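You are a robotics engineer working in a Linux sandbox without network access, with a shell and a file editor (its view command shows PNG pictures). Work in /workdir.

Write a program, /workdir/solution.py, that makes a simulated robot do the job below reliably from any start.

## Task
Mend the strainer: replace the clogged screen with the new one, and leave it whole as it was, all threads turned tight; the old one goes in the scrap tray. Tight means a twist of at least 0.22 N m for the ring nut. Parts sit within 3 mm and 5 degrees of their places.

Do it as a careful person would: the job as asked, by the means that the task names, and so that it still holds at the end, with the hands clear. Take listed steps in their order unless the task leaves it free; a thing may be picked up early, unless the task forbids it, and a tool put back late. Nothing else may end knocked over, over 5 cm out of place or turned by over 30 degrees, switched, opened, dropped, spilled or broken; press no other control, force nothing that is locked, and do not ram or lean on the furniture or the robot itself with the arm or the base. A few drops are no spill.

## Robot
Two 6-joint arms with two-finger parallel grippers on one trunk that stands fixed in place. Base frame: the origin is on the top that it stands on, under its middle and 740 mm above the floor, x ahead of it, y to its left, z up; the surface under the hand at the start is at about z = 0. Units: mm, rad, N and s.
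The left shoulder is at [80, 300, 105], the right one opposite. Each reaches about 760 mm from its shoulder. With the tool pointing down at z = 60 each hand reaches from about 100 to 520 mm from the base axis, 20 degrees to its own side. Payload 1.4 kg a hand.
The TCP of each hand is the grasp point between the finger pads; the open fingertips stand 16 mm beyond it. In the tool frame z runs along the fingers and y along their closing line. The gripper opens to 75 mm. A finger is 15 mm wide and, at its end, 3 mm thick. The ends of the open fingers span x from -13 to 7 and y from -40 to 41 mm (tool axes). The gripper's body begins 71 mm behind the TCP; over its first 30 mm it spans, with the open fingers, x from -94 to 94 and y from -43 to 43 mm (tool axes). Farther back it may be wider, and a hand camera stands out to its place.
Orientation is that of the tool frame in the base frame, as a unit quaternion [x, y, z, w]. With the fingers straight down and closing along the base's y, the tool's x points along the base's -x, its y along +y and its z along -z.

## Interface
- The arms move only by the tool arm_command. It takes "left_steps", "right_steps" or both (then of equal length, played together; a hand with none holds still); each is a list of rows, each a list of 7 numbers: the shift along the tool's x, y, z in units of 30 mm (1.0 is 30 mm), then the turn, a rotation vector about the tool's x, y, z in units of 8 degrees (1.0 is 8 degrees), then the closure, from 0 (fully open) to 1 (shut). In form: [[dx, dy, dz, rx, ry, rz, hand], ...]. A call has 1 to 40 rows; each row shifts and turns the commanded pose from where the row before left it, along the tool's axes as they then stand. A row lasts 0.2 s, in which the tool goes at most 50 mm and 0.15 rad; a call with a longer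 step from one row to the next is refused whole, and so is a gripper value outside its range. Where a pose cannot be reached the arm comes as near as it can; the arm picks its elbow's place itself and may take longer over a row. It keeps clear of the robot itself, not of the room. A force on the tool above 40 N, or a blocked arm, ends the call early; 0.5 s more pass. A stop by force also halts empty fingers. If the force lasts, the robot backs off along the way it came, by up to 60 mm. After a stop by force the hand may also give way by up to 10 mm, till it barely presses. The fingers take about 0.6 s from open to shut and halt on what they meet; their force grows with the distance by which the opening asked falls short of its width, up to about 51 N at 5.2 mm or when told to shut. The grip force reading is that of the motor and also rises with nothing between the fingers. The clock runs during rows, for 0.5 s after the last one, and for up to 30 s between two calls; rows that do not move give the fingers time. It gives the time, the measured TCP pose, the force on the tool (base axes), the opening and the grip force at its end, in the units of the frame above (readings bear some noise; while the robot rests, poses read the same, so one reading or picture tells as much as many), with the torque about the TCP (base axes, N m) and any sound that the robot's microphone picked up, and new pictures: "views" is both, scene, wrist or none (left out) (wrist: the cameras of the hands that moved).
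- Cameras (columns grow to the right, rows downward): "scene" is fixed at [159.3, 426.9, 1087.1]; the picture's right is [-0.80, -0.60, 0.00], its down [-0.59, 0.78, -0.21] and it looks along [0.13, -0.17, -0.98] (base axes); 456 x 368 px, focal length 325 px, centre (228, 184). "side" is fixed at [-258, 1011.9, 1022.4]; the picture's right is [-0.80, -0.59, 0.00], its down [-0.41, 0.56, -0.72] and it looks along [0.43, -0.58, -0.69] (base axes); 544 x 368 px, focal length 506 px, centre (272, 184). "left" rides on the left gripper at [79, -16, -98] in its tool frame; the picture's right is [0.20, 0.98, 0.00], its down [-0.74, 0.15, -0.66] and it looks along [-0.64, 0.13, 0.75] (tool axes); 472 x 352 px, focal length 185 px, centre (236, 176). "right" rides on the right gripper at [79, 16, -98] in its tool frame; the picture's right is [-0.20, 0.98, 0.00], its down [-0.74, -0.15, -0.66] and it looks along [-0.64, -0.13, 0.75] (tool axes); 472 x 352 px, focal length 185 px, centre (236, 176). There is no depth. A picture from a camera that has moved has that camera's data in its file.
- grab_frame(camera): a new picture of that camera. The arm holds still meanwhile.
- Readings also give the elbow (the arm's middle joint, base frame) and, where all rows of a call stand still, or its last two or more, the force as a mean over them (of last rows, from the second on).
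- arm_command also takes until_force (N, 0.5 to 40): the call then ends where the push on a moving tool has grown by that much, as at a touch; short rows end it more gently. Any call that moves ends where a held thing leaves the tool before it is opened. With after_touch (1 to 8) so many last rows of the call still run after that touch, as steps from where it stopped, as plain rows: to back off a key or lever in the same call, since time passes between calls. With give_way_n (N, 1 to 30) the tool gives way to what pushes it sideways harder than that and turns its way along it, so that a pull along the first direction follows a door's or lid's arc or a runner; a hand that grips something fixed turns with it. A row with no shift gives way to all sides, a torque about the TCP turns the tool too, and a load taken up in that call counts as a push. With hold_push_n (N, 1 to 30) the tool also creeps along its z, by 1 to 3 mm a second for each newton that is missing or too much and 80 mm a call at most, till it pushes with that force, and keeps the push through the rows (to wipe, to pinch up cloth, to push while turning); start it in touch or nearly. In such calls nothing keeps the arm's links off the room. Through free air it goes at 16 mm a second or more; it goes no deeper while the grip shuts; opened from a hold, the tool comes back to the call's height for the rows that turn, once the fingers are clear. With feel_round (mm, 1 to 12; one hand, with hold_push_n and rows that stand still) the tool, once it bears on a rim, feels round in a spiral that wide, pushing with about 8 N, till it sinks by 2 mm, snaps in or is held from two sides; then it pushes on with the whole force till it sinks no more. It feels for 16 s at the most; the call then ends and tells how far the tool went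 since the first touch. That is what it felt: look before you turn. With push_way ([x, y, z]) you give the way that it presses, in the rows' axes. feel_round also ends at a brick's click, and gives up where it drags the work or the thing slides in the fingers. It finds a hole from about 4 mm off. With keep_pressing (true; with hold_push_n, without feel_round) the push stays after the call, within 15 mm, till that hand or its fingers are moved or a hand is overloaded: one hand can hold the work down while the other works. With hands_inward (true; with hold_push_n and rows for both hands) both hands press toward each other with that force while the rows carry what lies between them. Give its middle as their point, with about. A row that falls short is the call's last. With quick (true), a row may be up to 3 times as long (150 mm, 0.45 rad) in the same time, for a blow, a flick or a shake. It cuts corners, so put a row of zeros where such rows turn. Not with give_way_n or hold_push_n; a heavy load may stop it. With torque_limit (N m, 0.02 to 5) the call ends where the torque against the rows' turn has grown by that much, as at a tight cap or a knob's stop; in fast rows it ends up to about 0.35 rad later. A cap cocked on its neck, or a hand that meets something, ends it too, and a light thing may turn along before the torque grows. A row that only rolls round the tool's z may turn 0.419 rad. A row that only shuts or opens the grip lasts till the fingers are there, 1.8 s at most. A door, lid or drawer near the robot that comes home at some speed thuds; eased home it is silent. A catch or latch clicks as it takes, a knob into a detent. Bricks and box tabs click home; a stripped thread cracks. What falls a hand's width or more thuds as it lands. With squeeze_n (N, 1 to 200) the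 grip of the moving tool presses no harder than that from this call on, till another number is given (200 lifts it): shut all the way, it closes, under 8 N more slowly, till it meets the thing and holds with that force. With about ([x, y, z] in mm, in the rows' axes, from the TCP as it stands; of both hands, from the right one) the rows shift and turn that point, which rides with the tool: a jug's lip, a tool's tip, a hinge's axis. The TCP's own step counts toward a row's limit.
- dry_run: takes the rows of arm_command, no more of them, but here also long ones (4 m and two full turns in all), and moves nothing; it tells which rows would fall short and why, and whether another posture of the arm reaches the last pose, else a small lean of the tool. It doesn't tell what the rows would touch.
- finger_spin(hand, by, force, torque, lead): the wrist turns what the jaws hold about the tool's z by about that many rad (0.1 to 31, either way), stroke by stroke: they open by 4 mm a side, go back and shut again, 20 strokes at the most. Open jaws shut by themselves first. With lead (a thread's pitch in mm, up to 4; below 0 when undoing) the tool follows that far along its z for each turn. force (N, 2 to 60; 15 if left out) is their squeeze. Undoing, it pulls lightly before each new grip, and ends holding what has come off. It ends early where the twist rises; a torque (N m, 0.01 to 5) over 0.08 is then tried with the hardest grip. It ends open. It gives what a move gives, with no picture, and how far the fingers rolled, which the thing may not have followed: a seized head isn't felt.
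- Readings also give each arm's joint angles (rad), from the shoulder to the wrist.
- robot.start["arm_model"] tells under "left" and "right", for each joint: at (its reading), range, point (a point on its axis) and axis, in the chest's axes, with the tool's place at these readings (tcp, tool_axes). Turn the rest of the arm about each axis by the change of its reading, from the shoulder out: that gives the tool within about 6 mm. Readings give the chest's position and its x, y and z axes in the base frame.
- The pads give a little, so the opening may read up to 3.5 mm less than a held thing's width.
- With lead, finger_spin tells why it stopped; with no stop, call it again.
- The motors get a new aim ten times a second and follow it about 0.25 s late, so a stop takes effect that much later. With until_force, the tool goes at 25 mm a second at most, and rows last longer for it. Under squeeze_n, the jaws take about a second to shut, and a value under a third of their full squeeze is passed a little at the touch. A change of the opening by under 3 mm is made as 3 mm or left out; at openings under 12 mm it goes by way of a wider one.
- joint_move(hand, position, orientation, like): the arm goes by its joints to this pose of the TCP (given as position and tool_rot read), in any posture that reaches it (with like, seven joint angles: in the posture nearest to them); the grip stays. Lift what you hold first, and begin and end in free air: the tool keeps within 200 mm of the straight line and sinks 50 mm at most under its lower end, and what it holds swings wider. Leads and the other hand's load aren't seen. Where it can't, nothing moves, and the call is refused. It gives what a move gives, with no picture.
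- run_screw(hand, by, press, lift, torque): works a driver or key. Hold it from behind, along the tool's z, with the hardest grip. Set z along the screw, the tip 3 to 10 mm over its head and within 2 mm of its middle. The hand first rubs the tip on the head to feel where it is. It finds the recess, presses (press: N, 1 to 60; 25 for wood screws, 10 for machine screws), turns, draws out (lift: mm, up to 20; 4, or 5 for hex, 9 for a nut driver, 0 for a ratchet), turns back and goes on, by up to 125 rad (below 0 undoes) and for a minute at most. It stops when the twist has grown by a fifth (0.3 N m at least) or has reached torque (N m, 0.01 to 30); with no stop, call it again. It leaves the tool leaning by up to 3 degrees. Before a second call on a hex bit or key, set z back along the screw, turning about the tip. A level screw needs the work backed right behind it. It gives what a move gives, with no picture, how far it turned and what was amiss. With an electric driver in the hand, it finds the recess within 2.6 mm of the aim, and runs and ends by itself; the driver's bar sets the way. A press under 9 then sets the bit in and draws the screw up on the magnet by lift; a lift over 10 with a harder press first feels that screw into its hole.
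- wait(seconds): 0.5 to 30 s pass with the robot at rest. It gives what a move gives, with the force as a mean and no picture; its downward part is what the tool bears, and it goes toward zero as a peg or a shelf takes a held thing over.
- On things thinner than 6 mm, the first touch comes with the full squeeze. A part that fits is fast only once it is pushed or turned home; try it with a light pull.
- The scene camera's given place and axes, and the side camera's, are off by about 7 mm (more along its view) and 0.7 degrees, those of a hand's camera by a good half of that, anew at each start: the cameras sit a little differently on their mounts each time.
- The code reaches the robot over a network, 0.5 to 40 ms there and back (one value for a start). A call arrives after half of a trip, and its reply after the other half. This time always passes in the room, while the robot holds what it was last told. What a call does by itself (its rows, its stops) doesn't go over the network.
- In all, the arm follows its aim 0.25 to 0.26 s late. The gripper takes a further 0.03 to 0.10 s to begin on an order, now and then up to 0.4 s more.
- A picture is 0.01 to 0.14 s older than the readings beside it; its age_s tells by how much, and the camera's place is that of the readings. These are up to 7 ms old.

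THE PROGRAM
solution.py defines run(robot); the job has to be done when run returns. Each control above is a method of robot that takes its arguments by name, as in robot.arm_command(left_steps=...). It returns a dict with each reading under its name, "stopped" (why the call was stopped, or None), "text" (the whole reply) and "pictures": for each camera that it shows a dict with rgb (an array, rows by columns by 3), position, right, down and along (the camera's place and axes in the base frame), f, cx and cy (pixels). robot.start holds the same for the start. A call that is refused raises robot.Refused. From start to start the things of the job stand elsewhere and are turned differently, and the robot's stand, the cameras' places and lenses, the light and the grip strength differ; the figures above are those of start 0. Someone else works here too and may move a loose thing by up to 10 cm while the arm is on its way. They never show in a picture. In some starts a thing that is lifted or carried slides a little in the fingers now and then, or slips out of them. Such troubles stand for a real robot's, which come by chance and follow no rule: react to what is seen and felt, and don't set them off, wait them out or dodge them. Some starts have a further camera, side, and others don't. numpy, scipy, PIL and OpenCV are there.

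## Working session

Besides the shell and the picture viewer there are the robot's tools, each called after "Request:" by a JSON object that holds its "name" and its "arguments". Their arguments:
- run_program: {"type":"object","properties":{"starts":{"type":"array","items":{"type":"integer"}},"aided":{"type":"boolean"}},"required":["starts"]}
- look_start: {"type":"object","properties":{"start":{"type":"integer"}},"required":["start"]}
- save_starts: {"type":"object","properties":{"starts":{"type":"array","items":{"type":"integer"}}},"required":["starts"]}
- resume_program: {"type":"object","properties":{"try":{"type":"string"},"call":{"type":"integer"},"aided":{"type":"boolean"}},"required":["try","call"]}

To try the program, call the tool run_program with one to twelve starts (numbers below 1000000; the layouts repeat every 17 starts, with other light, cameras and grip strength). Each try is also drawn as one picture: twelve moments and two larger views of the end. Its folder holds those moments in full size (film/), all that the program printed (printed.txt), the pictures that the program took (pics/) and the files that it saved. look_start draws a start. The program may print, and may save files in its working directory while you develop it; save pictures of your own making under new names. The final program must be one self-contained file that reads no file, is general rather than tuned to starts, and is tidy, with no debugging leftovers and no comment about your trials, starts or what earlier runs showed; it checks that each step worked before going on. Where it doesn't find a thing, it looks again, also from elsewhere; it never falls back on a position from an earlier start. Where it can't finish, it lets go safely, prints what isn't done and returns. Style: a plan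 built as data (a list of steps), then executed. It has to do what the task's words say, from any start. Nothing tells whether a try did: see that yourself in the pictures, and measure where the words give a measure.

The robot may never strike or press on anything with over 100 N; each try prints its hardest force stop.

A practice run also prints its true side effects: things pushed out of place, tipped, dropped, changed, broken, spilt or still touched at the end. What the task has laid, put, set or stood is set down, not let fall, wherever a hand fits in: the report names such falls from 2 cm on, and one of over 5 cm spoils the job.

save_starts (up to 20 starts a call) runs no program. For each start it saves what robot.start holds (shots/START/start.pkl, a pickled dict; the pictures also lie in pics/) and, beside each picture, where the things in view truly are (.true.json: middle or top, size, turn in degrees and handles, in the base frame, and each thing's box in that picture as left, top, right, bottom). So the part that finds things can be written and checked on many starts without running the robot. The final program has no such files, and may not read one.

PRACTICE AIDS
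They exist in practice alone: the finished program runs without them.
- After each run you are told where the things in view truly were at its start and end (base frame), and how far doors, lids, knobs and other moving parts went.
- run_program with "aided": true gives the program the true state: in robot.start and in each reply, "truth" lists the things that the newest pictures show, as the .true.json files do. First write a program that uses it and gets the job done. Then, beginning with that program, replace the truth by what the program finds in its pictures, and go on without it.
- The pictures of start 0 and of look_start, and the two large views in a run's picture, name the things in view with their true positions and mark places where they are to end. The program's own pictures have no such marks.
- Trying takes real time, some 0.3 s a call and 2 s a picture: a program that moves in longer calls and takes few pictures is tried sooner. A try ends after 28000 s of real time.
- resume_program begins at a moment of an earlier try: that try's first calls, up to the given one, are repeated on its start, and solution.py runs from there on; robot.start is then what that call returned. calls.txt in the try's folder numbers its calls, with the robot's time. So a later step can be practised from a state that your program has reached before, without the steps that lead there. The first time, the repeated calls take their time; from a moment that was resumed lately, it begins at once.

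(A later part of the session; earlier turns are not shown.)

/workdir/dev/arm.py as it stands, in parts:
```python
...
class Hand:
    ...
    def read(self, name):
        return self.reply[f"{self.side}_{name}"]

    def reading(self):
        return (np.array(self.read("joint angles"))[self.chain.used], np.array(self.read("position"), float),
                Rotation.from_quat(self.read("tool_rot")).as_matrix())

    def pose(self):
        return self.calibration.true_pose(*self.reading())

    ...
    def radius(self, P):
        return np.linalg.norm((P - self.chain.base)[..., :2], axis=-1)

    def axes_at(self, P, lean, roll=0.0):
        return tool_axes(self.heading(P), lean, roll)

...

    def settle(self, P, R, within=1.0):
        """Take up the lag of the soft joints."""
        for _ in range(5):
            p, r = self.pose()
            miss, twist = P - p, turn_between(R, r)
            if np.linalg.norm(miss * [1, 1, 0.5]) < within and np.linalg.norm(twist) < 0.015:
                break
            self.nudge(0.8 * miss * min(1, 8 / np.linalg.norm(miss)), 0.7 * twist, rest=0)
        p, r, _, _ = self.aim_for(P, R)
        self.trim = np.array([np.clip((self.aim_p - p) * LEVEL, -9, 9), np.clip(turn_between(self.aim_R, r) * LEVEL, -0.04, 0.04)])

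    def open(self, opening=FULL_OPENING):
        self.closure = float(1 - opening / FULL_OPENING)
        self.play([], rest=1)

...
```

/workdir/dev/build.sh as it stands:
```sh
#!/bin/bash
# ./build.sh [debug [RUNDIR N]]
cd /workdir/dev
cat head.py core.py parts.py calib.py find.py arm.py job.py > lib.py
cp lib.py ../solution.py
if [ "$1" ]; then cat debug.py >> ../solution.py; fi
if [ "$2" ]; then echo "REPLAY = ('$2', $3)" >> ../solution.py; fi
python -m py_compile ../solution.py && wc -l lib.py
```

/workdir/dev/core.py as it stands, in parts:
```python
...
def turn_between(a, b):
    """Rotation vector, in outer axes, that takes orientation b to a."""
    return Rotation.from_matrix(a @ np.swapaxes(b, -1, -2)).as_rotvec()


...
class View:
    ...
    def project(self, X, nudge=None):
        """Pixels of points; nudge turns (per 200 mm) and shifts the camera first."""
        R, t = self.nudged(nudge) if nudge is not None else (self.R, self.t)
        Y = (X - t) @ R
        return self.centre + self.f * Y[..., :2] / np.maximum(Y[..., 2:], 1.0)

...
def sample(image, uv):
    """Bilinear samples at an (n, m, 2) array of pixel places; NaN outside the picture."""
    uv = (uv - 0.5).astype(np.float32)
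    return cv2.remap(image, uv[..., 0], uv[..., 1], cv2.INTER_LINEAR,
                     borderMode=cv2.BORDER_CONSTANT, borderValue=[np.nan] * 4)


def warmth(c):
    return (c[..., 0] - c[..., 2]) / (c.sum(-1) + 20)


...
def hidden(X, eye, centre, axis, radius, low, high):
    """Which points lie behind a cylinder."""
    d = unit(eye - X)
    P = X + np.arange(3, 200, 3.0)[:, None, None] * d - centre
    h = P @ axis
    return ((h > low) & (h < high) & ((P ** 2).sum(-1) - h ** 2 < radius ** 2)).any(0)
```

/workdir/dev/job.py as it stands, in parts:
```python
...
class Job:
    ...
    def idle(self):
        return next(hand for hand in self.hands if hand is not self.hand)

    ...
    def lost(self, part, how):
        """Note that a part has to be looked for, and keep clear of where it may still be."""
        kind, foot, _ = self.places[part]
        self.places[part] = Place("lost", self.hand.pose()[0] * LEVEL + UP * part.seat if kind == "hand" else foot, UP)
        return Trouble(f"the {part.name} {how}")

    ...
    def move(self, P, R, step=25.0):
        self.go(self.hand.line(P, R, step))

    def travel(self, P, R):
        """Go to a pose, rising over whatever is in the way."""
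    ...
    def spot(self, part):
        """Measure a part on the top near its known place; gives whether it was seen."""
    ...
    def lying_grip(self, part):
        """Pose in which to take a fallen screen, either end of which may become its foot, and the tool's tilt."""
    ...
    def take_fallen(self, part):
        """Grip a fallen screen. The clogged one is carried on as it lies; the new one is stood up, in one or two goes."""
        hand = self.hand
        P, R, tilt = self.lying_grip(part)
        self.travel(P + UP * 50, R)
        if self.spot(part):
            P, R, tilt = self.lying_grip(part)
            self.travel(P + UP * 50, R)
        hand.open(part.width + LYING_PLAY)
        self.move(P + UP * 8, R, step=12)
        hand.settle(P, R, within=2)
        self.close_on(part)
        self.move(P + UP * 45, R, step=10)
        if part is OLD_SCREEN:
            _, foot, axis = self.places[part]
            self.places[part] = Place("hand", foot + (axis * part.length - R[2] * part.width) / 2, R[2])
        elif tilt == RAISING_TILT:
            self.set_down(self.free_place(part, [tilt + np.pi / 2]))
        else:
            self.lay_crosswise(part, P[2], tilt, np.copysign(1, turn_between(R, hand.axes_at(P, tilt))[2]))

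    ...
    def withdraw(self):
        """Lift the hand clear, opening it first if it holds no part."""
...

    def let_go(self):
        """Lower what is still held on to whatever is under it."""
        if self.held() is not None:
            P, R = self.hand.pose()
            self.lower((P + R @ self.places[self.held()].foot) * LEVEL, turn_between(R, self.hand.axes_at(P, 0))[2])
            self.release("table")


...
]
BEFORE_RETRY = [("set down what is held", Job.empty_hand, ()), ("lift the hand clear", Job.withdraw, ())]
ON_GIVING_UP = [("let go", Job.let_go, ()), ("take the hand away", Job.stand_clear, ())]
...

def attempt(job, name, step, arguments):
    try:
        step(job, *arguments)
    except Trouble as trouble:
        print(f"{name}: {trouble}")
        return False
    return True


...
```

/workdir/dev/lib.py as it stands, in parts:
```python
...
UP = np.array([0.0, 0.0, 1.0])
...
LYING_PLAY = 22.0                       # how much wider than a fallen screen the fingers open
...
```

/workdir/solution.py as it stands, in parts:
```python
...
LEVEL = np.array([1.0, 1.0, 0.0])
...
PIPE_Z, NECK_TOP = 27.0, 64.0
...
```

```bash
cd /workdir/dev; python - <<'E'
s=open('job.py').read()
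old=s[s.index("        P, R, tilt = self.lying_grip(part)\n        self.travel(P + UP * 50, R)\n        if self.spot"):s.index("        self.move(P + UP * 8, R, step=12)")]
new='''        hand.open(part.width + LYING_PLAY)
        P, R, tilt = self.lying_grip(part)
        self.travel(P + UP * 50, R)
        if self.spot(part):
            P, R, tilt = self.lying_grip(part)
            self.travel(P + UP * 50, R)
        if hand.pose()[0][2] > P[2] + 62:
            raise self.lost(part, "lies under something that stops the hand")
'''
s=s.replace(old,new)
s=s.replace('''    def let_go(self):''','''    def recover_pose(self):
        self.withdraw()
        self.hand.anchor()

    def let_go(self):''')
s=s.replace('("lift the hand clear", Job.withdraw, ())]','("lift the hand clear", Job.recover_pose, ())]')
open('job.py','w').write(s)
a=open('arm.py').read()
a=a.replace('''    def settle(self, P, R, within=1.0):''','''    def anchor(self):
        """In free air, take the reading for the command if a stop has parted the two."""
        _, p, R = self.reading()
        if np.linalg.norm(p - self.aim_p) > 9:
            self.aim_p, self.aim_R, self.trim = p, R, np.zeros((2, 3))

    def settle(self, P, R, within=1.0):''')
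open('arm.py','w').write(a)
E
grep -n "def withdraw" -A12 job.py; grep -n "def take_fallen" -A26 job.py; cat core.py parts.py
```

```text
576:    def withdraw(self):
577-        """Lift the hand clear, opening it first if it holds no part."""
578-        if self.hand.closure and self.held() is None:
579-            self.hand.open()
580-        P, R = self.hand.pose()
581-        beside, above = self.gaps(P + self.body() @ R.T, self.obstacles())
582-        rise = max(np.max(20 - above[beside < 25], initial=0), 120 - P[2])
583-        if rise > 0:
584-            self.hand.follow(self.hand.line(P + UP * rise, R, 15))
585-
586-    def free_places(self, part):
587-        """Bare places on the top, those near the strainer and far from everything else first."""
588-        X, bare = flatten(self.scene, self.bare, self.centre, 0, 420, 10)
493:    def take_fallen(self, part):
494-        """Grip a fallen screen. The clogged one is carried on as it lies; the new one is stood up, in one or two goes."""
495-        hand = self.hand
496-        hand.open(part.width + LYING_PLAY)
497-        P, R, tilt = self.lying_grip(part)
498-        self.travel(P + UP * 50, R)
499-        if self.spot(part):
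500-            P, R, tilt = self.lying_grip(part)
501-            self.travel(P + UP * 50, R)
502-        if hand.pose()[0][2] > P[2] + 62:
503-            raise self.lost(part, "lies under something that stops the hand")
504-        self.move(P + UP * 8, R, step=12)
505-        hand.settle(P, R, within=2)
506-        self.close_on(part)
507-        self.move(P + UP * 45, R, step=10)
508-        if part is OLD_SCREEN:
509-            _, foot, axis = self.places[part]
510-            self.places[part] = Place("hand", foot + (axis * part.length - R[2] * part.width) / 2, R[2])
511-        elif tilt == RAISING_TILT:
512-            self.set_down(self.free_place(part, [tilt + np.pi / 2]))
513-        else:
514-            self.lay_crosswise(part, P[2], tilt, np.copysign(1, turn_between(R, hand.axes_at(P, tilt))[2]))
515-
516-    def approach(self, part, goal):
517-        """Go down on a part, looking at every stage; gives False if it has to be approached anew."""
518-        foot = self.places[part].foot * LEVEL
519-        R = self.hand.axes_at(foot, *self.choose_grip(part, foot, goal))


# ---------------------------------------------------------------- geometry

def turn(v):
    """Rotation matrices for rotation vectors."""
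    return Rotation.from_rotvec(v).as_matrix()


def turn_between(a, b):
    """Rotation vector, in outer axes, that takes orientation b to a."""
    return Rotation.from_matrix(a @ np.swapaxes(b, -1, -2)).as_rotvec()


def unit(v):
    return v / (np.linalg.norm(v, axis=-1, keepdims=True) + 1e-12)


def apply(R, v):
    return np.einsum("...ij,...j->...i", R, v)


def tool_axes(heading, lean, roll=0.0):
    """Tool pointing down, leaning outward along the heading, then rolled about the vertical."""
    return turn(UP * (heading + roll)) @ turn([0, -lean, 0]) @ np.diag([-1.0, 1.0, -1.0])


class Chain:
    """The arm's nominal kinematics."""

    def __init__(self, start, side):
        m = start["arm_model"][side]
        self.used = [i for i, a in enumerate(m["axis"]) if np.linalg.norm(a) > 0.5]
        chest, origin = np.array(start["chest axes"], float).T, np.array(start["chest position"], float)
        self.at, self.limits = np.array(m["at"])[self.used], np.array(m["range"])[self.used]
        self.points = np.array(m["point"])[self.used] @ chest.T + origin
        self.axes = unit(np.array(m["axis"])[self.used] @ chest.T)
        self.tcp = chest @ m["tcp"] + origin
        self.tool = Rotation.from_matrix(chest @ np.array(m["tool_axes"]).T).as_matrix()
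        self.base = self.points[0] * [1, 1, 0]

    def forward(self, q):
        """TCP, tool axes, joint points and joint axes for one posture or a stack of them."""
        steps = turn(((q - self.at)[..., None] * self.axes).reshape(-1, 3)).reshape(q.shape + (3, 3))
        R, t, points, axes = np.eye(3), np.zeros(q.shape[:-1] + (3,)), [], []
        for i, (point, axis) in enumerate(zip(self.points, self.axes)):
            points.append(R @ point + t)
            R = R @ steps[..., i, :, :]
            t = points[-1] - R @ point
            axes.append(R @ axis)
        return R @ self.tcp + t, R @ self.tool, np.stack(points, -2), np.stack(axes, -2)

    def inverse(self, p, R, q=None):
        """Joint angles for a pose, and their least distance from the limits (below 0: out of reach)."""
        if q is None:
            d = p - self.base
            q = self.at.copy()
            q[0] += np.arctan2(d[1], d[0]) * self.axes[0, 2]
        for _ in range(40):
            tcp, tool, points, axes = self.forward(q)
            miss = np.r_[p - tcp, 200 * turn_between(R, tool)]
            if np.linalg.norm(miss) < 0.05:
                return q, np.minimum(q - self.limits[:, 0], self.limits[:, 1] - q).min()
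            J = np.vstack([np.cross(axes, tcp - points).T, 200 * axes.T])
            step = np.linalg.solve(J.T @ J + 4 * np.eye(6), J.T @ miss)
            q = q + step * min(1, 0.4 / np.abs(step).max())
        return q, -1.0


# ---------------------------------------------------------------- pictures

class View:
    """A picture with the pose of its camera."""

    def __init__(self, picture, R=None, t=None):
        self.picture = picture
        self.rgb = picture["rgb"].astype(np.float32)
        self.f, self.centre = picture["f"], np.array([picture["cx"], picture["cy"]])
        given = np.c_[picture["right"], picture["down"], picture["along"]]
        self.R = Rotation.from_matrix(given).as_matrix() if R is None else R
        self.t = np.array(picture["position"], float) if t is None else t

    def project(self, X, nudge=None):
        """Pixels of points; nudge turns (per 200 mm) and shifts the camera first."""
        R, t = self.nudged(nudge) if nudge is not None else (self.R, self.t)
        Y = (X - t) @ R
        return self.centre + self.f * Y[..., :2] / np.maximum(Y[..., 2:], 1.0)

    def nudged(self, nudge):
        return turn(nudge[:3] / 200) @ self.R, self.t + nudge[3:]

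    def rays(self, uv):
        xy = (np.asarray(uv, float) - self.centre) / self.f
        return np.concatenate([xy, np.ones_like(xy[..., :1])], -1) @ self.R.T

    def at_height(self, uv, z):
        d = self.rays(uv)
        return self.t + d * (z - self.t[2]) / np.minimum(d[..., 2:], -1e-3)

    def normals(self, X, tangent):
        """Pixels of outline points and their outward normals; tangents run anticlockwise as seen."""
        uv = self.project(X)
        d = unit(self.project(X + tangent) - uv)
        return uv, np.c_[-d[:, 1], d[:, 0]]


def sample(image, uv):
    """Bilinear samples at an (n, m, 2) array of pixel places; NaN outside the picture."""
    uv = (uv - 0.5).astype(np.float32)
    return cv2.remap(image, uv[..., 0], uv[..., 1], cv2.INTER_LINEAR,
                     borderMode=cv2.BORDER_CONSTANT, borderValue=[np.nan] * 4)


def warmth(c):
    return (c[..., 0] - c[..., 2]) / (c.sum(-1) + 20)


def redness(c):
    return (c[..., 0] - c[..., 1]) / (c.sum(-1) + 20)


# Each kind of outline: a mix of colours that falls across it, and a test of the colours inside and outside.
OUTLINES = {
    "plate": ((0.3, 0.3, 0.4), lambda a, b: (warmth(b) - warmth(a) > 0.025) & (a[..., 2] > 1.08 * b[..., 2]) & (a.sum(-1) > 170) & (b.sum(-1) > 110)),
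    "red": ((1.0, -1.0, 0), lambda a, b: (redness(a) > 0.15) & (redness(a) - redness(b) > 0.08)),
    "blue": ((-1.0, 0, 1.0), lambda a, b: (warmth(a) < -0.04) & (warmth(b) - warmth(a) > 0.08)),
    "dark": ((-1.0, 0, 0), lambda a, b: b[..., 0] > 1.4 * a[..., 0] + 5),
    "olive": ((-1.0, 0, 0), lambda a, b: (b[..., 0] > 1.15 * a[..., 0] + 3) & (warmth(a) > 0.05) & (redness(a) < 0.12)),
}


def find_edges(view, kind, uv, normal, reach, gap=3.0):
    """Search along the normals for the outline; gives its places and which of them were found."""
    mix, test = OUTLINES[kind]
    pad = int(gap * 4)
    s = np.arange(-reach * 4 - pad, reach * 4 + pad + 1) / 4
    along = np.c_[-normal[:, 1], normal[:, 0]]
    colours = sum(sample(view.rgb, (uv + k * along)[:, None] + s[:, None] * normal[:, None]) for k in (-1, 0, 1)) / 3
    level = colours @ np.array(mix, np.float32)
    fall = np.nan_to_num(level[:, pad - 4:-pad - 4] - level[:, pad + 4:4 - pad])
    s = s[pad:-pad]
    score = fall * test(colours[:, :-2 * pad], colours[:, 2 * pad:]) * (1 - 0.3 * (s / reach) ** 2)
    best = score.argmax(1)
    rows = np.arange(len(uv))
    peak = fall[rows, best]
    weight = np.maximum(0, fall - 0.6 * peak[:, None]) * (np.abs(s - s[best, None]) < 1.7)
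    found = (score[rows, best] > 4) & (best > 1) & (best < len(s) - 2) & (peak > 0.9 * (fall * (weight > 0)).max(1))
    offset = (weight * s).sum(1) / (weight.sum(1) + 1e-9)
    return uv + offset[:, None] * normal, found


def fit_outline(view, outline, pixels, x, prior, reaches):
    """Fit parameters x so that an outline meets the edges in the picture.

    outline(x) gives (kind, key, pixels, normals, weight) groups, pixels(x, key) a group's pixels for
    other parameters, prior(x) further residuals. Gives x, its information matrix, and the count
    and share of the points that agree, by kind.
    """
    for reach in reaches:
        groups = []
        for kind, key, uv, normal, weight in outline(x):
            if len(uv):
                seen = np.isfinite(sample(view.rgb, uv[:, None] + np.array([-4, 4])[:, None] * normal[:, None])).all((1, 2))
                edge, found = find_edges(view, kind, uv, normal, reach)
                groups.append((kind, key, edge, normal, weight * found, seen))

        def misses(y):
            return [((pixels(y, key) - edge) * normal).sum(1) for _, key, edge, normal, _, _ in groups]

        weights = np.concatenate([g[4] for g in groups] + [[]])
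        for _ in range(4):
            miss = np.concatenate(misses(x) + [[]])
            w = weights / np.sqrt(1 + (miss / (0.25 * reach)) ** 2) / max(1.0, reach / 3)
            total = lambda y: np.r_[w * np.concatenate(misses(y) + [[]]), prior(y)]
            r = total(x)
            J = np.array([(total(x + 0.01 * e) - r) / 0.01 for e in np.eye(len(x))]).T
            x = x - np.linalg.solve(J.T @ J, J.T @ r)
    agree = {}
    for (kind, _, _, _, weight, seen), miss in zip(groups, misses(x)):
        agree[kind] = agree.get(kind, 0) + np.array([((weight > 0) & (np.abs(miss) < 1.0)).sum(), seen.sum()])
    return x, J[:len(w)].T @ J[:len(w)], {k: (n, n / max(m, 1)) for k, (n, m) in agree.items()}


def hidden(X, eye, centre, axis, radius, low, high):
    """Which points lie behind a cylinder."""
    d = unit(eye - X)
    P = X + np.arange(3, 200, 3.0)[:, None, None] * d - centre
    h = P @ axis
    return ((h > low) & (h < high) & ((P ** 2).sum(-1) - h ** 2 < radius ** 2)).any(0)


def frame_of(axis):
    """Axes whose z is the given one."""
    x = unit(np.cross(np.eye(3)[np.abs(axis).argmin()], axis))
    return np.c_[x, np.cross(axis, x), axis]


def rim_points(eye, profiles, count=48):
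    """Visible outline of a round part in its own axes: points and tangents.

    A profile is a coloured band, listed as (radius, height) from its lower end up. Where
    it doesn't end on the axis, it borders on another colour; a hole at the top holds the bowl.
    """
    a = (np.arange(count) + 0.5) * 2 * np.pi / count
    out = np.c_[np.cos(a), np.sin(a), 0 * a]
    points, tangents, outward = [], [], []
    for profile in profiles:
        corners = np.array(profile, float)
        faces = unit(np.diff(corners, axis=0))
        lit = [(out @ eye - r) * dz - (eye[2] - z) * dr > 0 for (r, z), (dr, dz) in zip(corners, faces)]
        for k, (r, z) in enumerate(corners):
            if k == 0 or k == len(faces):
                seen, (dr, dz) = lit[k and -1] & (r > 0), faces[-1] if k else -faces[0]
            else:
                seen, (dr, dz) = lit[k - 1] != lit[k], faces[k - 1] - faces[k]
            points.append(out[seen] * r + UP * z)
            tangents.append(np.cross(UP, out[seen]))
            outward.append(out[seen] * dr + UP * dz)
            if k and r == corners[k - 1, 0] and np.hypot(*eye[:2]) > r:
                for way in (-1, 1):
                    side = turn(UP * way * np.arccos(r / np.hypot(*eye[:2]))) @ unit(eye * [1, 1, 0])
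                    points.append(side * r + np.outer(np.linspace(corners[k - 1, 1], z, 5)[1:-1], UP))
                    tangents.append(np.tile(UP, (3, 1)))
                    outward.append(np.tile(side, (3, 1)))
    X, T, out = np.vstack(points), np.vstack(tangents), np.vstack(outward)
    T = T * np.sign((np.cross(out, T) * (eye - X)).sum(1, keepdims=True))
    radius, top = profiles[-1][-1]
    free = ~hidden(X, eye, np.zeros(3), UP, radius, top, top + 57)
    return X[free], T[free]


def fit_part(view, kind, profiles, foot, axis, prior, reaches=(8, 4, 2)):
    """Fit a round part's foot and axis to its outline; prior(foot, axis) gives further residuals."""
    frame = frame_of(axis)
    pose = lambda x: (foot + x[:3], frame @ turn([x[3] / 50, x[4] / 50, 0]))

    def outline(x):
        p, R = pose(x)
        X, T = rim_points((view.t - p) @ R, profiles)
        return [(kind, X, *view.normals(p + X @ R.T, T @ R.T), 1.0)]

    def pixels(x, X):
        p, R = pose(x)
        return view.project(p + X @ R.T)

    x, info, agree = fit_outline(view, outline, pixels, np.zeros(5), lambda x: prior(pose(x)[0], pose(x)[1][:, 2]), reaches)
    return pose(x)[0], pose(x)[1][:, 2], agree.get(kind, (0, 0.0))


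def plate_outline(centre, yaw):
    along, across = turn(UP * yaw)[:, :2].T
    points, tangents = [], []
    for out, a, b in [(along, *PLATE[:2]), (-along, *PLATE[:2]), (across, *PLATE[1::-1]), (-across, *PLATE[1::-1])]:
        s = np.linspace(4 - b, b - 4, int(b / 2.2))
        points.append(centre + out * a + np.outer(s, np.cross(UP, out)) + UP * PLATE[2])
        tangents.append(np.tile(np.cross(UP, out), (len(s), 1)))
    return np.vstack(points), np.vstack(tangents)


def fit_camera(view, centre, yaw, height, nut_top, covariance, reaches, start=None):
    """How the camera must be nudged to see the strainer where the picture has it."""
    whiten = np.linalg.inv(np.linalg.cholesky(covariance))
    X, T = plate_outline(centre, yaw)
    pipe = turn(UP * yaw)[:, 0]

    def outline(x):
        seen = View(view.picture, *view.nudged(x))
        free = ~(hidden(X, seen.t, centre, UP, 31, 0, min(height, 80)) | hidden(X, seen.t, centre, UP, 23, 0, height)
                 | hidden(X, seen.t, centre + UP * PIPE_Z, pipe, 12, -84, 84) | hidden(X, seen.t, centre + UP * PIPE_Z, pipe, 19, -52, 52))
        groups = [("plate", X[free], *seen.normals(X[free], T[free]), 1.0)]
        if nut_top:
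            foot = centre + UP * (nut_top - NUT_H)
            P, tangent = rim_points(seen.t - foot, BOWL.profiles)
            groups.append(("red", P + foot, *seen.normals(P + foot, tangent), 0.7))
        return groups

    x = np.zeros(6) if start is None else start
    return fit_outline(view, outline, lambda y, P: view.project(P, y), x, lambda y: whiten @ y, reaches)


def fit_mount(view, side, gap):
    """The camera's place in the tool frame, from the outline of the open fingers."""
    edges = FINGER_EDGES if side == "left" else FINGER_EDGES[:, ::-1] * [1, -1, 1]
    edges = edges + np.sign(edges) * [0, (gap - 75) / 2, 0]
    share = np.linspace(0, 1, 8)[:, None]
    X = (edges[:, :1] * (1 - share) + edges[:, 1:] * share).reshape(-1, 3)
    T = np.repeat(unit(edges[:, 0] - edges[:, 1]), 8, 0)
    pixels = lambda y, _: view.project(X - y)
    outline = lambda y: [("dark", None, *view.normals(X - y, T), 1.0)]
    x, _, agree = fit_outline(view, outline, pixels, np.zeros(3), lambda y: y / 8, (13, 7, 3, 2))
    return view.t + x, agree["dark"][1]
```

```bash
cd /workdir/dev; cat calib.py find.py
```

```text
# ---------------------------------------------------------------- calibration

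class Calibration:
    """Where the tool truly is for given readings, learnt from views of the strainer."""

    # joint zeros, joint gains, sag under gravity (degrees); base turn and shift; camera turn and shift
    SPREAD = np.r_[[3.0] * 6, 1.5, 0.5, 0.5, 1.0, 0.5, 0.3, 0.5, 0.5, 0.5, 0.8, 0.8, 1.5, 15, 15, 6, [0.5] * 3, [0.5] * 3]
    SCATTER = np.diag(np.r_[[0.6] * 3, [0.4] * 3] ** 2)

    def __init__(self, chain, mount_R, mount_t):
        self.chain, self.mount_R, self.mount_t = chain, mount_R, mount_t
        self.x = np.zeros(len(self.SPREAD))
        self.covariance = np.eye(len(self.x))
        self.views = []
        self.local = None

    def modelled(self, x, q, p, R):
        x = x * self.SPREAD
        tcp, tool, points, _ = self.chain.forward(q)
        reach = np.linalg.norm((points - self.chain.base)[..., :2], axis=-1)
        sag = (np.linalg.norm((tcp - self.chain.base)[..., :2], axis=-1)[..., None] - reach) / 100
        slip = x[:6] + x[6:12] * (q - self.chain.at) + sag * np.r_[0, x[12:15], 0, 0]
        true_tcp, true_tool, _, _ = self.chain.forward(q + np.radians(slip))
        base = turn(np.radians(x[15:18]))
        p = (p + true_tcp - tcp - self.chain.base) @ base.T + self.chain.base + x[18:21]
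        return p, base @ true_tool @ np.swapaxes(tool, -1, -2) @ R

    def mount(self, x=None):
        x = (self.x if x is None else x) * self.SPREAD
        return turn(np.radians(x[21:24])) @ self.mount_R, self.mount_t + x[24:27]

    def camera(self, x, q, p, R):
        p, R = self.modelled(x, q, p, R)
        mount_R, mount_t = self.mount(x)
        return R @ mount_R, p + R @ mount_t

    def true_pose(self, q, p, R):
        p, R = self.modelled(self.x, q, p, R)
        if self.local is not None:
            near, shift, twist = self.local
            share = np.exp(-np.sum((q - near) ** 2) / 0.6 ** 2)
            p, R = p + share * shift, turn(share * twist) @ R
        return p, R

    def doubt(self, q, p, R):
        """Covariance of the nudge that the camera may need in this posture."""
        R0, t0 = self.camera(self.x, q, p, R)
        moved = [self.camera(self.x + 0.01 * e, q, p, R) for e in np.eye(len(self.x))]
        J = np.array([np.r_[200 * turn_between(Ri, R0), ti - t0] / 0.01 for Ri, ti in moved]).T
        return J @ self.covariance @ J.T + 4 * self.SCATTER

    def learn(self, q, p, R, camera_R, camera_t, information):
        # the tool's own scatter is about its TCP, not about the camera
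        lever = np.eye(6)
        lever[3:, :3] = np.cross(R @ self.mount_t, np.eye(3)) / 200
        scatter = lever @ self.SCATTER @ lever.T
        noise = np.linalg.inv(information + 1e-4 * np.eye(6)) + scatter
        self.views.append((q, p, R, camera_R, camera_t, np.linalg.inv(np.linalg.cholesky(noise))))
        qs, ps, Rs, seen_R, seen_t, whiten = (np.array(v) for v in zip(*self.views))

        def misses(x):
            Rc, tc = self.camera(x, qs, ps, Rs)
            return np.c_[200 * turn_between(seen_R, Rc), seen_t - tc]

        for _ in range(3):
            w = 1 / np.sqrt(1 + (apply(whiten, misses(self.x)) ** 2).sum(1) / 25)
            w = np.maximum(w, 0.5) if len(self.views) < 4 else w
            total = lambda x: np.r_[(w[:, None] * apply(whiten, misses(x))).ravel(), x]
            r = total(self.x)
            J = np.array([(total(self.x + 0.001 * e) - r) / 0.001 for e in np.eye(len(self.x))]).T
            self.covariance = np.linalg.inv(J.T @ J)
            self.x = self.x - self.covariance @ J.T @ r
        left = np.linalg.solve(lever, scatter @ np.linalg.solve(noise, misses(self.x)[-1]))
        self.local = q, left[3:], left[:3] / 200


# ---------------------------------------------------------------- finding things by their colours

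def blobs(mask, least, most=1e9):
    """Centres of the connected patches within these sizes, largest first."""
    _, _, stats, centres = cv2.connectedComponentsWithStats(mask.astype(np.uint8))
    sizes = stats[:, cv2.CC_STAT_AREA]
    return [centres[k] + 0.5 for k in np.argsort(-sizes) if k and least <= sizes[k] <= most]


def opened(mask, size):
    return cv2.morphologyEx(mask.astype(np.uint8), cv2.MORPH_OPEN, np.ones((size, size), np.uint8)) > 0


def closed(mask, size):
    disc = cv2.getStructuringElement(cv2.MORPH_ELLIPSE, (int(size) | 1,) * 2)
    return cv2.morphologyEx(mask.astype(np.uint8), cv2.MORPH_CLOSE, disc) > 0


class Colours:
    """What each pixel of a view shows, judged against the wood of the table top."""

    def __init__(self, view):
        c = cv2.GaussianBlur(view.rgb, (0, 0), 0.8)
        warm, red, bright = warmth(c), redness(c), c.sum(-1)
        sallow = c[..., 1] - c[..., 2] > 0.17 * bright
        wood = (warm > 0.1) & (red < 0.17) & (bright > 100) & ~sallow
        wood = wood if wood.any() else ~wood
        wood &= warm > 0.75 * np.percentile(warm[wood], 70)
        warm0, red0, bright0 = (np.median(v[wood]) for v in (warm, red, bright))
        self.red = (red > red0 + 0.1) & (c[..., 1] - c[..., 2] < 0.12 * bright)
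        self.blue = (warm < warm0 - 0.3) & (bright > 0.15 * bright0)
        self.yellow = (warm > warm0 + 0.075) & sallow & (bright > 0.45 * bright0)
        self.table = (np.abs(warm - warm0) < 0.07) & (np.abs(red - red0) < 0.04) & (bright > 0.4 * bright0)
        self.pale = (warm < warm0 - 0.08) & (bright > 0.65 * bright0) & ~self.blue & ~self.red
        self.dark = (bright < 0.55 * bright0) & ~self.table & ~self.red & ~self.blue & ~self.yellow
        self.olive = (bright < 0.75 * bright0) & (warm > warm0 - 0.08) & (red < red0 - 0.012)


def flatten(view, mask, centre, yaw, half, step):
    """A mask as it falls on the level plane through centre: the grid's points and their values."""
    s = np.arange(-(half // step), half // step + 1) * step
    X = centre + np.stack([*np.meshgrid(s, s, indexing="ij"), np.zeros((len(s), len(s)))], -1) @ turn(UP * yaw).T
    return X, np.nan_to_num(sample(mask.astype(np.float32), view.project(X)))


def box_mean(values, half, step):
    size = 2 * np.round(np.array(half) / step).astype(int) + 1
    return cv2.blur(values, (int(size[1]), int(size[0])), borderType=cv2.BORDER_CONSTANT)


def border_mean(values, half, width, step):
    """Mean over a border of this width round a box."""
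    share = half.prod() / (half + width).prod()
    return (box_mean(values, half + width, step) - share * box_mean(values, half, step)) / (1 - share)


def find_strainer(view):
    """A red nut between two dark pipes, on a pale plate on the bare top: (score, centre, yaw)."""
    colours, best = Colours(view), (0.0, None, None)
    area = (view.f / view.t[2]) ** 2
    for uv in blobs(colours.red, 250 * area, 6000 * area):
        guess = view.at_height(uv, NUT_TOP - 6) * [1, 1, 0] + UP * PLATE[2]
        for yaw in np.radians(np.arange(-180, 0, 2)):
            X, plate = flatten(view, colours.pale - 2.0 * colours.table, guess, yaw, 126, 3)
            _, table = flatten(view, colours.table, guess, yaw, 126, 3)
            _, dark = flatten(view, colours.dark, guess + UP * (PIPE_Z - PLATE[2]), yaw, 126, 3)
            around = border_mean(table, PLATE[:2], 15, 3)
            pipes = (81 * box_mean(dark, (81, 9), 3) - 36 * box_mean(dark, (36, 9), 3)) / 45
            score = (box_mean(plate, PLATE[:2], 3) + around + pipes) * (np.linalg.norm(X - guess, axis=-1) < 24)
            k = np.unravel_index(score.argmax(), score.shape)
            if score[k] > best[0]:
                best = (float(score[k]), X[k] * [1, 1, 0], yaw)
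    return best


def find_tray(view, near=None):
    """The yellow tray, which may be partly hidden: (score, centre, yaw)."""
    colours, best = Colours(view), (0.0, None, None)
    yellow = opened(colours.yellow, 3)
    patches = blobs(yellow, 60)
    if not patches:
        return best
    guess = view.at_height(patches[0], TRAY[2] / 2) if near is None else near
    rows, columns = np.nonzero(yellow)
    close = np.linalg.norm((view.at_height(np.c_[columns, rows], TRAY[2] / 2) - guess)[:, :2], axis=1) < 220
    if not close.any():
        return best
    hull = cv2.fillConvexPoly(np.zeros(yellow.shape, np.uint8), cv2.convexHull(np.c_[columns, rows][close].astype(np.int32)), 1) > 0
    evidence = np.where(hull, 1.0, -1.0 * colours.table)
    for yaw in np.radians(np.arange(-180, 0, 5)):
        levels = [flatten(view, evidence, guess * [1, 1, 0] + UP * z, yaw, 220, 4) for z in (4, TRAY[2])]
        score = box_mean((levels[0][1] + levels[1][1]) / 2, TRAY[:2], 4)
        k = np.unravel_index(score.argmax(), score.shape)
        if score[k] > best[0]:
            best = (float(score[k]), levels[0][0][k] * [1, 1, 0], yaw)
    return best


def tray_floor(view, centre, yaw):
    """Brightness over the tray's floor, as a share of its middle value."""
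    _, values = flatten(view, view.rgb[..., 0], centre + UP * TRAY[2] / 2, yaw, 84, 2)
    values = box_mean(values, (8, 8), 2)[6:-6, 18:-18]
    return values / (np.median(values) + 1)


def find_standing(view, part, near):
    """An upright part on the top near a point: (share of its outline that agrees, foot, axis)."""
    best, length = (0.0, None, None), part.profiles[-1][-1][1]
    patches = blobs(opened(getattr(Colours(view), part.colour), 3), 60)
    for guess in [near] + [view.at_height(uv, length - 6) * LEVEL for uv in patches]:
        if np.linalg.norm(guess - near) < 130:
            prior = lambda foot, axis: np.r_[(foot - guess * LEVEL) / [30, 30, 1.5], (axis - UP) / 0.01]
            foot, axis, (count, share) = fit_part(view, part.colour, part.profiles, guess, UP, prior, (12, 7, 4, 2))
            if share > best[0] and count > 30 and abs(foot[2]) < 12 and axis[2] > 0.98:
                best = (share, foot, UP)
    return best


def find_lying(view, part, near):
    """The same for a screen on its side, starting from a box of its size laid over its colour."""
    mask = opened(getattr(Colours(view), part.colour), 2)
    half, best = np.array([part.length, part.width]) / 2 + 2, (0.0, near, UP)
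    for yaw in np.radians(np.arange(0, 180, 5)):
        X, values = flatten(view, mask, near * LEVEL + UP * part.width / 2, yaw, 130, 2)
        score = (box_mean(values, half, 2) - 1.5 * border_mean(values, half, 14, 2)) * (np.linalg.norm(X - near, axis=-1) < 80)
        k = np.unravel_index(score.argmax(), score.shape)
        if score[k] > best[0]:
            best = (score[k], X[k], turn(UP * yaw)[:, 0])
    score, middle, along = best
    prior = lambda foot, axis: np.r_[(foot + axis * part.length / 2 - middle) / [10, 10, 3], (axis - along) / 0.1]
    foot, axis, (_, share) = fit_part(view, part.colour, part.profiles, middle - along * part.length / 2, along, prior)
    return share + score / 2 if score > 0.08 else 0.0, foot, axis
```

```bash
cd /workdir/dev; ./build.sh debug && cat x14.py >> ../solution.py && python -m py_compile ../solution.py
```

```text
1458 lib.py
```

Request:
{"name": "run_program", "arguments": {"starts": [12,15,13,7,11,9], "aided": true}}

```text
start 12: the program ran to its end; ended at 465 s after 274 calls; force stops 0; side effects: none; picture: runs/024_start12/film.png
truly, at the start (base frame, mm): screen middle [235.0, 153.0, 39.0], turned -179.0 degrees; strainer bowl middle [350.0, 50.0, 93.0], turned -90.0 degrees; ring nut middle [350.0, 50.0, 62.0], turned -90.0 degrees; clogged screen middle [350.0, 50.0, 83.0], turned -90.0 degrees; scrap tray top [350.0, -220.0, 4.0], turned -90.0 degrees; scrap tray middle [350.0, -220.0, 20.0], turned -90.0 degrees; leaflet middle [567.0, 59.0, 133.0], turned -90.0 degrees
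truly, at the end (base frame, mm): screen middle [350.0, 50.0, 83.0], turned -153.0 degrees; strainer bowl middle [350.0, 50.0, 93.0], turned -88.0 degrees; ring nut middle [350.0, 50.0, 62.0], turned -79.0 degrees; clogged screen middle [341.0, -179.0, 18.0], turned -150.0 degrees; scrap tray top [350.0, -217.0, 4.0], turned -90.0 degrees
put the clogged screen in the scrap tray: the clogged screen slipped out of the fingers
The strainer is mended.

start 15: the program ran to its end; ended at 237 s after 125 calls; force stops 0; side effects: none; picture: runs/024_start15/film.png
truly, at the start (base frame, mm): screen middle [151.0, 190.0, 39.0], turned 90.0 degrees; strainer bowl middle [300.0, 100.0, 93.0], turned -90.0 degrees; ring nut middle [300.0, 100.0, 62.0], turned -90.0 degrees; clogged screen middle [300.0, 100.0, 83.0], turned -90.0 degrees; scrap tray top [300.0, -170.0, 4.0], turned -90.0 degrees; scrap tray middle [300.0, -170.0, 20.0], turned -90.0 degrees; leaflet middle [542.0, 148.0, 133.0], turned -106.0 degrees
truly, at the end (base frame, mm): screen middle [151.0, 190.0, 39.0], turned 90.0 degrees; strainer bowl middle [381.0, 270.0, 35.0], turned -53.0 degrees; ring nut middle [381.0, 269.0, 10.0], turned -13.0 degrees; clogged screen middle [240.0, -53.0, 14.0], turned 114.0 degrees; scrap tray top [300.0, -170.0, 4.0], turned -90.0 degrees
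put the clogged screen in the scrap tray: the clogged screen slipped out of the fingers
put the clogged screen in the scrap tray: the clogged screen lies where it can't be gripped
put the clogged screen in the scrap tray: the clogged screen lies where it can't be gripped
put the clogged screen in the scrap tray: the clogged screen lies where it can't be gripped
put the clogged screen in the scrap tray: the clogged screen lies where it can't be gripped
put the clogged screen in the scrap tray: the clogged screen lies where it can't be gripped
Not done: put the clogged screen in the scrap tray; fit the new screen; put the bowl and its nut back; turn the ring nut tight; take the hand away

start 13: the program ran to its end; ended at 327 s after 167 calls; force stops 0; side effects: none; picture: runs/024_start13/film.png
truly, at the start (base frame, mm): screen middle [216.0, 383.0, 39.0], turned -86.0 degrees; strainer bowl middle [200.0, 200.0, 93.0], turned -90.0 degrees; ring nut middle [200.0, 200.0, 62.0], turned -90.0 degrees; clogged screen middle [200.0, 200.0, 83.0], turned -90.0 degrees; scrap tray top [200.0, -70.0, 4.0], turned -90.0 degrees; leaflet middle [450.0, 302.0, 133.0], turned -95.0 degrees; scrap tray middle [200.0, -70.0, 20.0], turned -90.0 degrees
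truly, at the end (base frame, mm): screen middle [-154.0, 863.0, 14.0], turned -57.0 degrees; strainer bowl middle [301.0, 318.0, 35.0], turned -47.0 degrees; ring nut middle [301.0, 318.0, 10.0], turned -4.0 degrees; clogged screen middle [196.0, -62.0, 43.0], turned -120.0 degrees; scrap tray top [200.0, -70.0, 4.0], turned -90.0 degrees
fit the new screen: the new screen slipped out of the fingers
fit the new screen: the new screen isn't found where it can be taken
fit the new screen: the new screen isn't found where it can be taken
fit the new screen: the new screen isn't found where it can be taken
fit the new screen: the new screen isn't found where it can be taken
fit the new screen: the new screen isn't found where it can be taken
Not done: fit the new screen; put the bowl and its nut back; turn the ring nut tight; take the hand away

start 7: the program ran to its end; ended at 475 s after 289 calls; force stops 0; side effects: none; picture: runs/024_start7/film.png
truly, at the start (base frame, mm): screen middle [265.0, 469.0, 39.0], turned -157.0 degrees; strainer bowl middle [300.0, 200.0, 93.0], turned -90.0 degrees; ring nut middle [300.0, 200.0, 62.0], turned -90.0 degrees; clogged screen middle [300.0, 200.0, 83.0], turned -90.0 degrees; scrap tray top [300.0, -70.0, 4.0], turned -90.0 degrees; leaflet middle [582.0, 228.0, 133.0], turned -92.0 degrees; scrap tray middle [300.0, -70.0, 20.0], turned -90.0 degrees
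truly, at the end (base frame, mm): 
fit the new screen: the new screen slipped out of the fingers
The strainer is mended.

start 11: the program ran to its end; ended at 269 s after 152 calls; force stops 0; side effects: none; picture: runs/024_start11/film.png
truly, at the start (base frame, mm): screen middle [178.0, 168.0, 39.0], turned 115.0 degrees; strainer bowl middle [350.0, 50.0, 93.0], turned -90.0 degrees; ring nut middle [350.0, 50.0, 62.0], turned -90.0 degrees; clogged screen middle [350.0, 50.0, 83.0], turned -90.0 degrees; scrap tray top [350.0, -220.0, 4.0], turned -90.0 degrees; scrap tray middle [350.0, -220.0, 20.0], turned -90.0 degrees; leaflet middle [568.0, -38.0, 133.0], turned -102.0 degrees
truly, at the end (base frame, mm): screen middle [252.0, 27.0, 14.0], turned 16.0 degrees; strainer bowl middle [212.0, 15.0, 35.0], turned -117.0 degrees; ring nut middle [212.0, 15.0, 10.0], turned -68.0 degrees; clogged screen middle [339.0, -189.0, 43.0], turned -109.0 degrees; scrap tray top [350.0, -220.0, 4.0], turned -90.0 degrees; scrap tray middle [350.0, -220.0, 20.0], turned -90.0 degrees
fit the new screen: the new screen slipped out of the fingers
fit the new screen: the new screen lies where it can't be gripped
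fit the new screen: the new screen lies where it can't be gripped
fit the new screen: the new screen lies where it can't be gripped
fit the new screen: the new screen lies where it can't be gripped
fit the new screen: the new screen lies where it can't be gripped
Not done: fit the new screen; put the bowl and its nut back; turn the ring nut tight; take the hand away

start 9: the program ran to its end; ended at 404 s after 209 calls; force stops 0; side effects: none; picture: runs/024_start9/film.png
truly, at the start (base frame, mm): screen middle [101.0, 146.0, 39.0], turned -59.0 degrees; strainer bowl middle [300.0, 100.0, 93.0], turned -90.0 degrees; ring nut middle [300.0, 100.0, 62.0], turned -90.0 degrees; clogged screen middle [300.0, 100.0, 83.0], turned -90.0 degrees; scrap tray top [300.0, -170.0, 4.0], turned -90.0 degrees; scrap tray middle [300.0, -170.0, 20.0], turned -90.0 degrees; leaflet middle [526.0, 62.0, 133.0], turned -91.0 degrees
truly, at the end (base frame, mm): screen middle [99.0, 148.0, 39.0], turned -59.0 degrees; strainer bowl middle [354.0, 291.0, 35.0], turned -51.0 degrees; ring nut middle [354.0, 290.0, 10.0], turned -3.0 degrees; clogged screen middle [153.0, 146.0, 14.0], turned -39.0 degrees; scrap tray top [300.0, -170.0, 4.0], turned -90.0 degrees
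put the clogged screen in the scrap tray: the clogged screen slipped out of the fingers
put the clogged screen in the scrap tray: the clogged screen isn't found where it can be taken
put the clogged screen in the scrap tray: the clogged screen isn't found where it can be taken
put the clogged screen in the scrap tray: the clogged screen isn't between the fingers
put the clogged screen in the scrap tray: the arm fell short
put the clogged screen in the scrap tray: the arm fell short
Not done: put the clogged screen in the scrap tray; fit the new screen; put the bowl and its nut back; turn the ring nut tight; take the hand away
```

```bash
cd /workdir/dev; ./build.sh; cd ..; python -m pyflakes solution.py 2>&1 | head; python - <<'E'
import ast,re,collections
src=open('/workdir/solution.py').read();t=ast.parse(src)
defs=[]
for n in ast.walk(t):
    if isinstance(n,(ast.FunctionDef,ast.ClassDef)): defs.append(n.name)
for n in t.body:
    if isinstance(n,ast.Assign):
        for x in n.targets:
            defs+= [m.id for m in ast.walk(x) if isinstance(m,ast.Name)]
for d in set(defs):
    if len(re.findall(r'\b'+d+r'\b',src))<2: print('unused',d)
# unused locals / args / attributes
for f in ast.walk(t):
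    if isinstance(f,ast.FunctionDef):
        st={m.id for m in ast.walk(f) if isinstance(m,ast.Name) and isinstance(m.ctx,ast.Store)}|{a.arg for a in f.args.args}
        ld={m.id for m in ast.walk(f) if isinstance(m,ast.Name) and isinstance(m.ctx,ast.Load)}
        u=st-ld-{'_','self'}
        if u: print(f.name,u)
at=collections.Counter((m.attr,type(m.ctx).__name__) for m in ast.walk(t) if isinstance(m,ast.Attribute))
print([a for (a,c) in at if c=='Store' and (a,'Load') not in at])
print(max(len(l) for l in src.split('\n')), sum(len(l)>140 for l in src.split('\n')))
E
grep -n -i -E "open\(|truth|pickle|debug|import |start [0-9]|run[0-9]|todo|sleep" solution.py | grep -v "hand.open\|def open\|opened"; grep -n "#" solution.py
```

```text
1458 lib.py
python3.13: No module named pyflakes
fit_part {'info'}
snug {'P'}
['olive']
150 2
7:from collections import namedtuple
8:from itertools import product
10:import cv2
11:import numpy as np
12:from scipy.spatial.transform import Rotation
17:PLATE = np.array([85.0, 48.0, 10.0])    # half length, half width, height
21:NUT_TOP, NUT_LOOSE = 72.0, 80.0         # the nut's top when it is home, and on the start of its thread
22:TIGHT = 0.4                             # twist to reach, beyond the wrist's friction
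23:SWING = 1.1                             # the wrist's stroke on the nut, to either side
24:RAISING_TILT = -0.6                     # the tool's lean on a fallen screen; a quarter turn outward then stands it up
25:LYING_PLAY = 22.0                       # how much wider than a fallen screen the fingers open
27:# grip: height above its foot at which a part is held; seat: height of its foot in the strainer;
28:# lift: room needed above it; profiles: its coloured outline; hang: how far that lies below the foot when lifted.
36:# Straight pieces of the open fingers' outline as the left camera sees them (tool frame).
48:# ---------------------------------------------------------------- geometry
115:# ---------------------------------------------------------------- pictures
167:# Each kind of outline: a mix of colours that falls across it, and a test of the colours inside and outside.
339:# ---------------------------------------------------------------- calibration
344:    # joint zeros, joint gains, sag under gravity (degrees); base turn and shift; camera turn and shift
391:        # the tool's own scatter is about its TCP, not about the camera
415:# ---------------------------------------------------------------- finding things by their colours
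549:# ---------------------------------------------------------------- the arm
569:        self.trim = np.zeros((2, 3))    # shift and turn by which the command has to lead the soft joints
711:# ---------------------------------------------------------------- the job
713:Place = namedtuple("Place", "kind foot axis")    # kind: strainer, table, tray, hand (then in the tool frame) or lost
732:    # ------------------------------------------------------------ getting about
833:    # ------------------------------------------------------------ looking from above
898:    # ------------------------------------------------------------ looking from the hand
991:    # ------------------------------------------------------------ the nut
1089:    # ------------------------------------------------------------ taking parts
1254:    # ------------------------------------------------------------ setting parts down
1384:    # ------------------------------------------------------------ the steps
```

```bash
cd /workdir/dev; awk 'length>132{print FILENAME":"FNR": "$0}' head.py core.py parts.py calib.py find.py arm.py job.py
```

```text
core.py:124:     "plate": ((0.3, 0.3, 0.4), lambda a, b: (warmth(b) - warmth(a) > 0.025) & (a[..., 2] > 1.08 * b[..., 2]) & (a.sum(-1) > 170) & (b.sum(-1) > 110)),
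parts.py:80:                  | hidden(X, seen.t, centre + UP * PIPE_Z, pipe, 12, -84, 84) | hidden(X, seen.t, centre + UP * PIPE_Z, pipe, 19, -52, 52))
arm.py:9:              [(-4, g, 16), (-4, g, -20), (-4, g + 30, -60)], [(-94, 0, -71), (-94, 43, -71), (0, 43, -71), (94, 30, -71), (94, 0, -71)]]
job.py:105:         upright = lambda p, r, low, high: [(p * LEVEL + UP * z, r) for z in np.linspace(low, high, int(abs(high - low) // 20) + 2)[1:]]
job.py:143:         return np.minimum(np.nan_to_num(sample(distance, self.scene.project(X * LEVEL)[None]))[0], self.idle().radius(X) - 130).min()
job.py:166:         self.hand = min(self.hands, key=lambda hand: max(1.5 * hand.radius(self.centre), hand.radius(self.tray), hand.radius(screen)))
job.py:226:                 self.travel(self.centre - min(back, hand.radius(self.centre) - 160) * outward + UP * 205, hand.axes_at(self.centre, 0.35, roll))
```

```bash
cd /workdir/dev; python - <<'E'
def sub(f,a,b):
    s=open(f).read(); assert s.count(a)==1,(f,a,s.count(a)); open(f,'w').write(s.replace(a,b))
sub('core.py','''lambda a, b: (warmth(b) - warmth(a) > 0.025) & (a[..., 2] > 1.08 * b[..., 2]) & (a.sum(-1) > 170) & (b.sum(-1) > 110)),''',
 '''lambda a, b: ((warmth(b) - warmth(a) > 0.025) & (a[..., 2] > 1.08 * b[..., 2])
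                                             & (a.sum(-1) > 170) & (b.sum(-1) > 110))),''')
sub('parts.py','''| hidden(X, seen.t, centre + UP * PIPE_Z, pipe, 12, -84, 84) | hidden''','''| hidden(X, seen.t, centre + UP * PIPE_Z, pipe, 12, -84, 84)
                 | hidden''')
sub('parts.py','x, info, agree = fit_outline','x, _, agree = fit_outline')
sub('arm.py','''(-4, g + 30, -60)], [(-94''','''(-4, g + 30, -60)],
             [(-94''')
sub('job.py','''        upright = lambda p, r, low, high: [(p * LEVEL + UP * z, r) for z in np.linspace(low, high, int(abs(high - low) // 20) + 2)[1:]]
''','''
        def upright(p, r, low, high):
            return [(p * LEVEL + UP * z, r) for z in np.linspace(low, high, int(abs(high - low) // 20) + 2)[1:]]

''')
sub('job.py','''        return np.minimum(np.nan_to_num(sample(distance, self.scene.project(X * LEVEL)[None]))[0], self.idle().radius(X) - 130).min()''',
'''        on_top = np.nan_to_num(sample(distance, self.scene.project(X * LEVEL)[None]))[0]
        return np.minimum(on_top, self.idle().radius(X) - 130).min()''')
sub('job.py','''key=lambda hand: max(1.5 * hand.radius(self.centre), hand.radius(self.tray), hand.radius(screen)))''',
'''key=lambda h: max(1.5 * h.radius(self.centre), h.radius(self.tray), h.radius(screen)))''')
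sub('job.py','''                self.travel(self.centre - min(back, hand.radius(self.centre) - 160) * outward + UP * 205, hand.axes_at(self.centre, 0.35, roll))''',
'''                P = self.centre - min(back, hand.radius(self.centre) - 160) * outward + UP * 205
                self.travel(P, hand.axes_at(self.centre, 0.35, roll))''')
sub('job.py','''            P, R = self.hand.pose()
            roll = turn_between(R, self.hand.axes_at(self.centre, 0))[2]''','''            roll = turn_between(self.hand.pose()[1], self.hand.axes_at(self.centre, 0))[2]''')
sub('job.py','def recover_pose(self):','def get_free(self):')
sub('job.py','Job.recover_pose','Job.get_free')
sub('job.py','''def attempt(job, name, step, arguments):
    try:
        step(job, *arguments)
    except Trouble as trouble:''','''def attempt(job, name, step, arguments):
    """Run one step of a plan; gives whether it worked."""
    try:
        step(job, *arguments)
    except (Trouble, np.linalg.LinAlgError, job.robot.Refused) as trouble:''')
E
./build.sh; cp ../solution.py ../keep/v4.py; python sweep.py 20 5 1 2>&1 | tail -5; tail -45 ../solution.py
```

```text
1466 lib.py
[400   0] [286 202] l r453 clogged screen>tray: the clogged screen is out of reach []
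failed 1 of 20
            P, R = self.hand.pose()
            self.lower((P + R @ self.places[self.held()].foot) * LEVEL, turn_between(R, self.hand.axes_at(P, 0))[2])
            self.release("table")


PLAN = [
    ("find the strainer, the tray and the new screen", Job.survey, ()),
    ("measure the arm against the strainer", Job.calibrate, ()),
    ("undo the ring nut", Job.undo_nut, ()),
    ("set the bowl and its nut aside", Job.bring, (BOWL, "table")),
    ("put the clogged screen in the scrap tray", Job.bring, (OLD_SCREEN, "tray")),
    ("fit the new screen", Job.bring, (NEW_SCREEN, "strainer")),
    ("put the bowl and its nut back", Job.bring, (BOWL, "strainer")),
    ("turn the ring nut tight", Job.tighten_nut, ()),
    ("take the hand away", Job.stand_clear, ()),
]
BEFORE_RETRY = [("set down what is held", Job.empty_hand, ()), ("lift the hand clear", Job.get_free, ())]
ON_GIVING_UP = [("let go", Job.let_go, ()), ("take the hand away", Job.stand_clear, ())]
ATTEMPTS = 6


def attempt(job, name, step, arguments):
    """Run one step of a plan; gives whether it worked."""
    try:
        step(job, *arguments)
    except (Trouble, np.linalg.LinAlgError, job.robot.Refused) as trouble:
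        print(f"{name}: {trouble}")
        return False
    return True


def run(robot):
    job = Job(robot)
    for index, step in enumerate(PLAN):
        for _ in range(ATTEMPTS):
            if attempt(job, *step):
                break
            for remedy in BEFORE_RETRY:
                attempt(job, *remedy)
        else:
            for remedy in ON_GIVING_UP:
                attempt(job, *remedy)
            print("Not done:", "; ".join(name for name, _, _ in PLAN[index:]))
            return
    print("The strainer is mended.")
```

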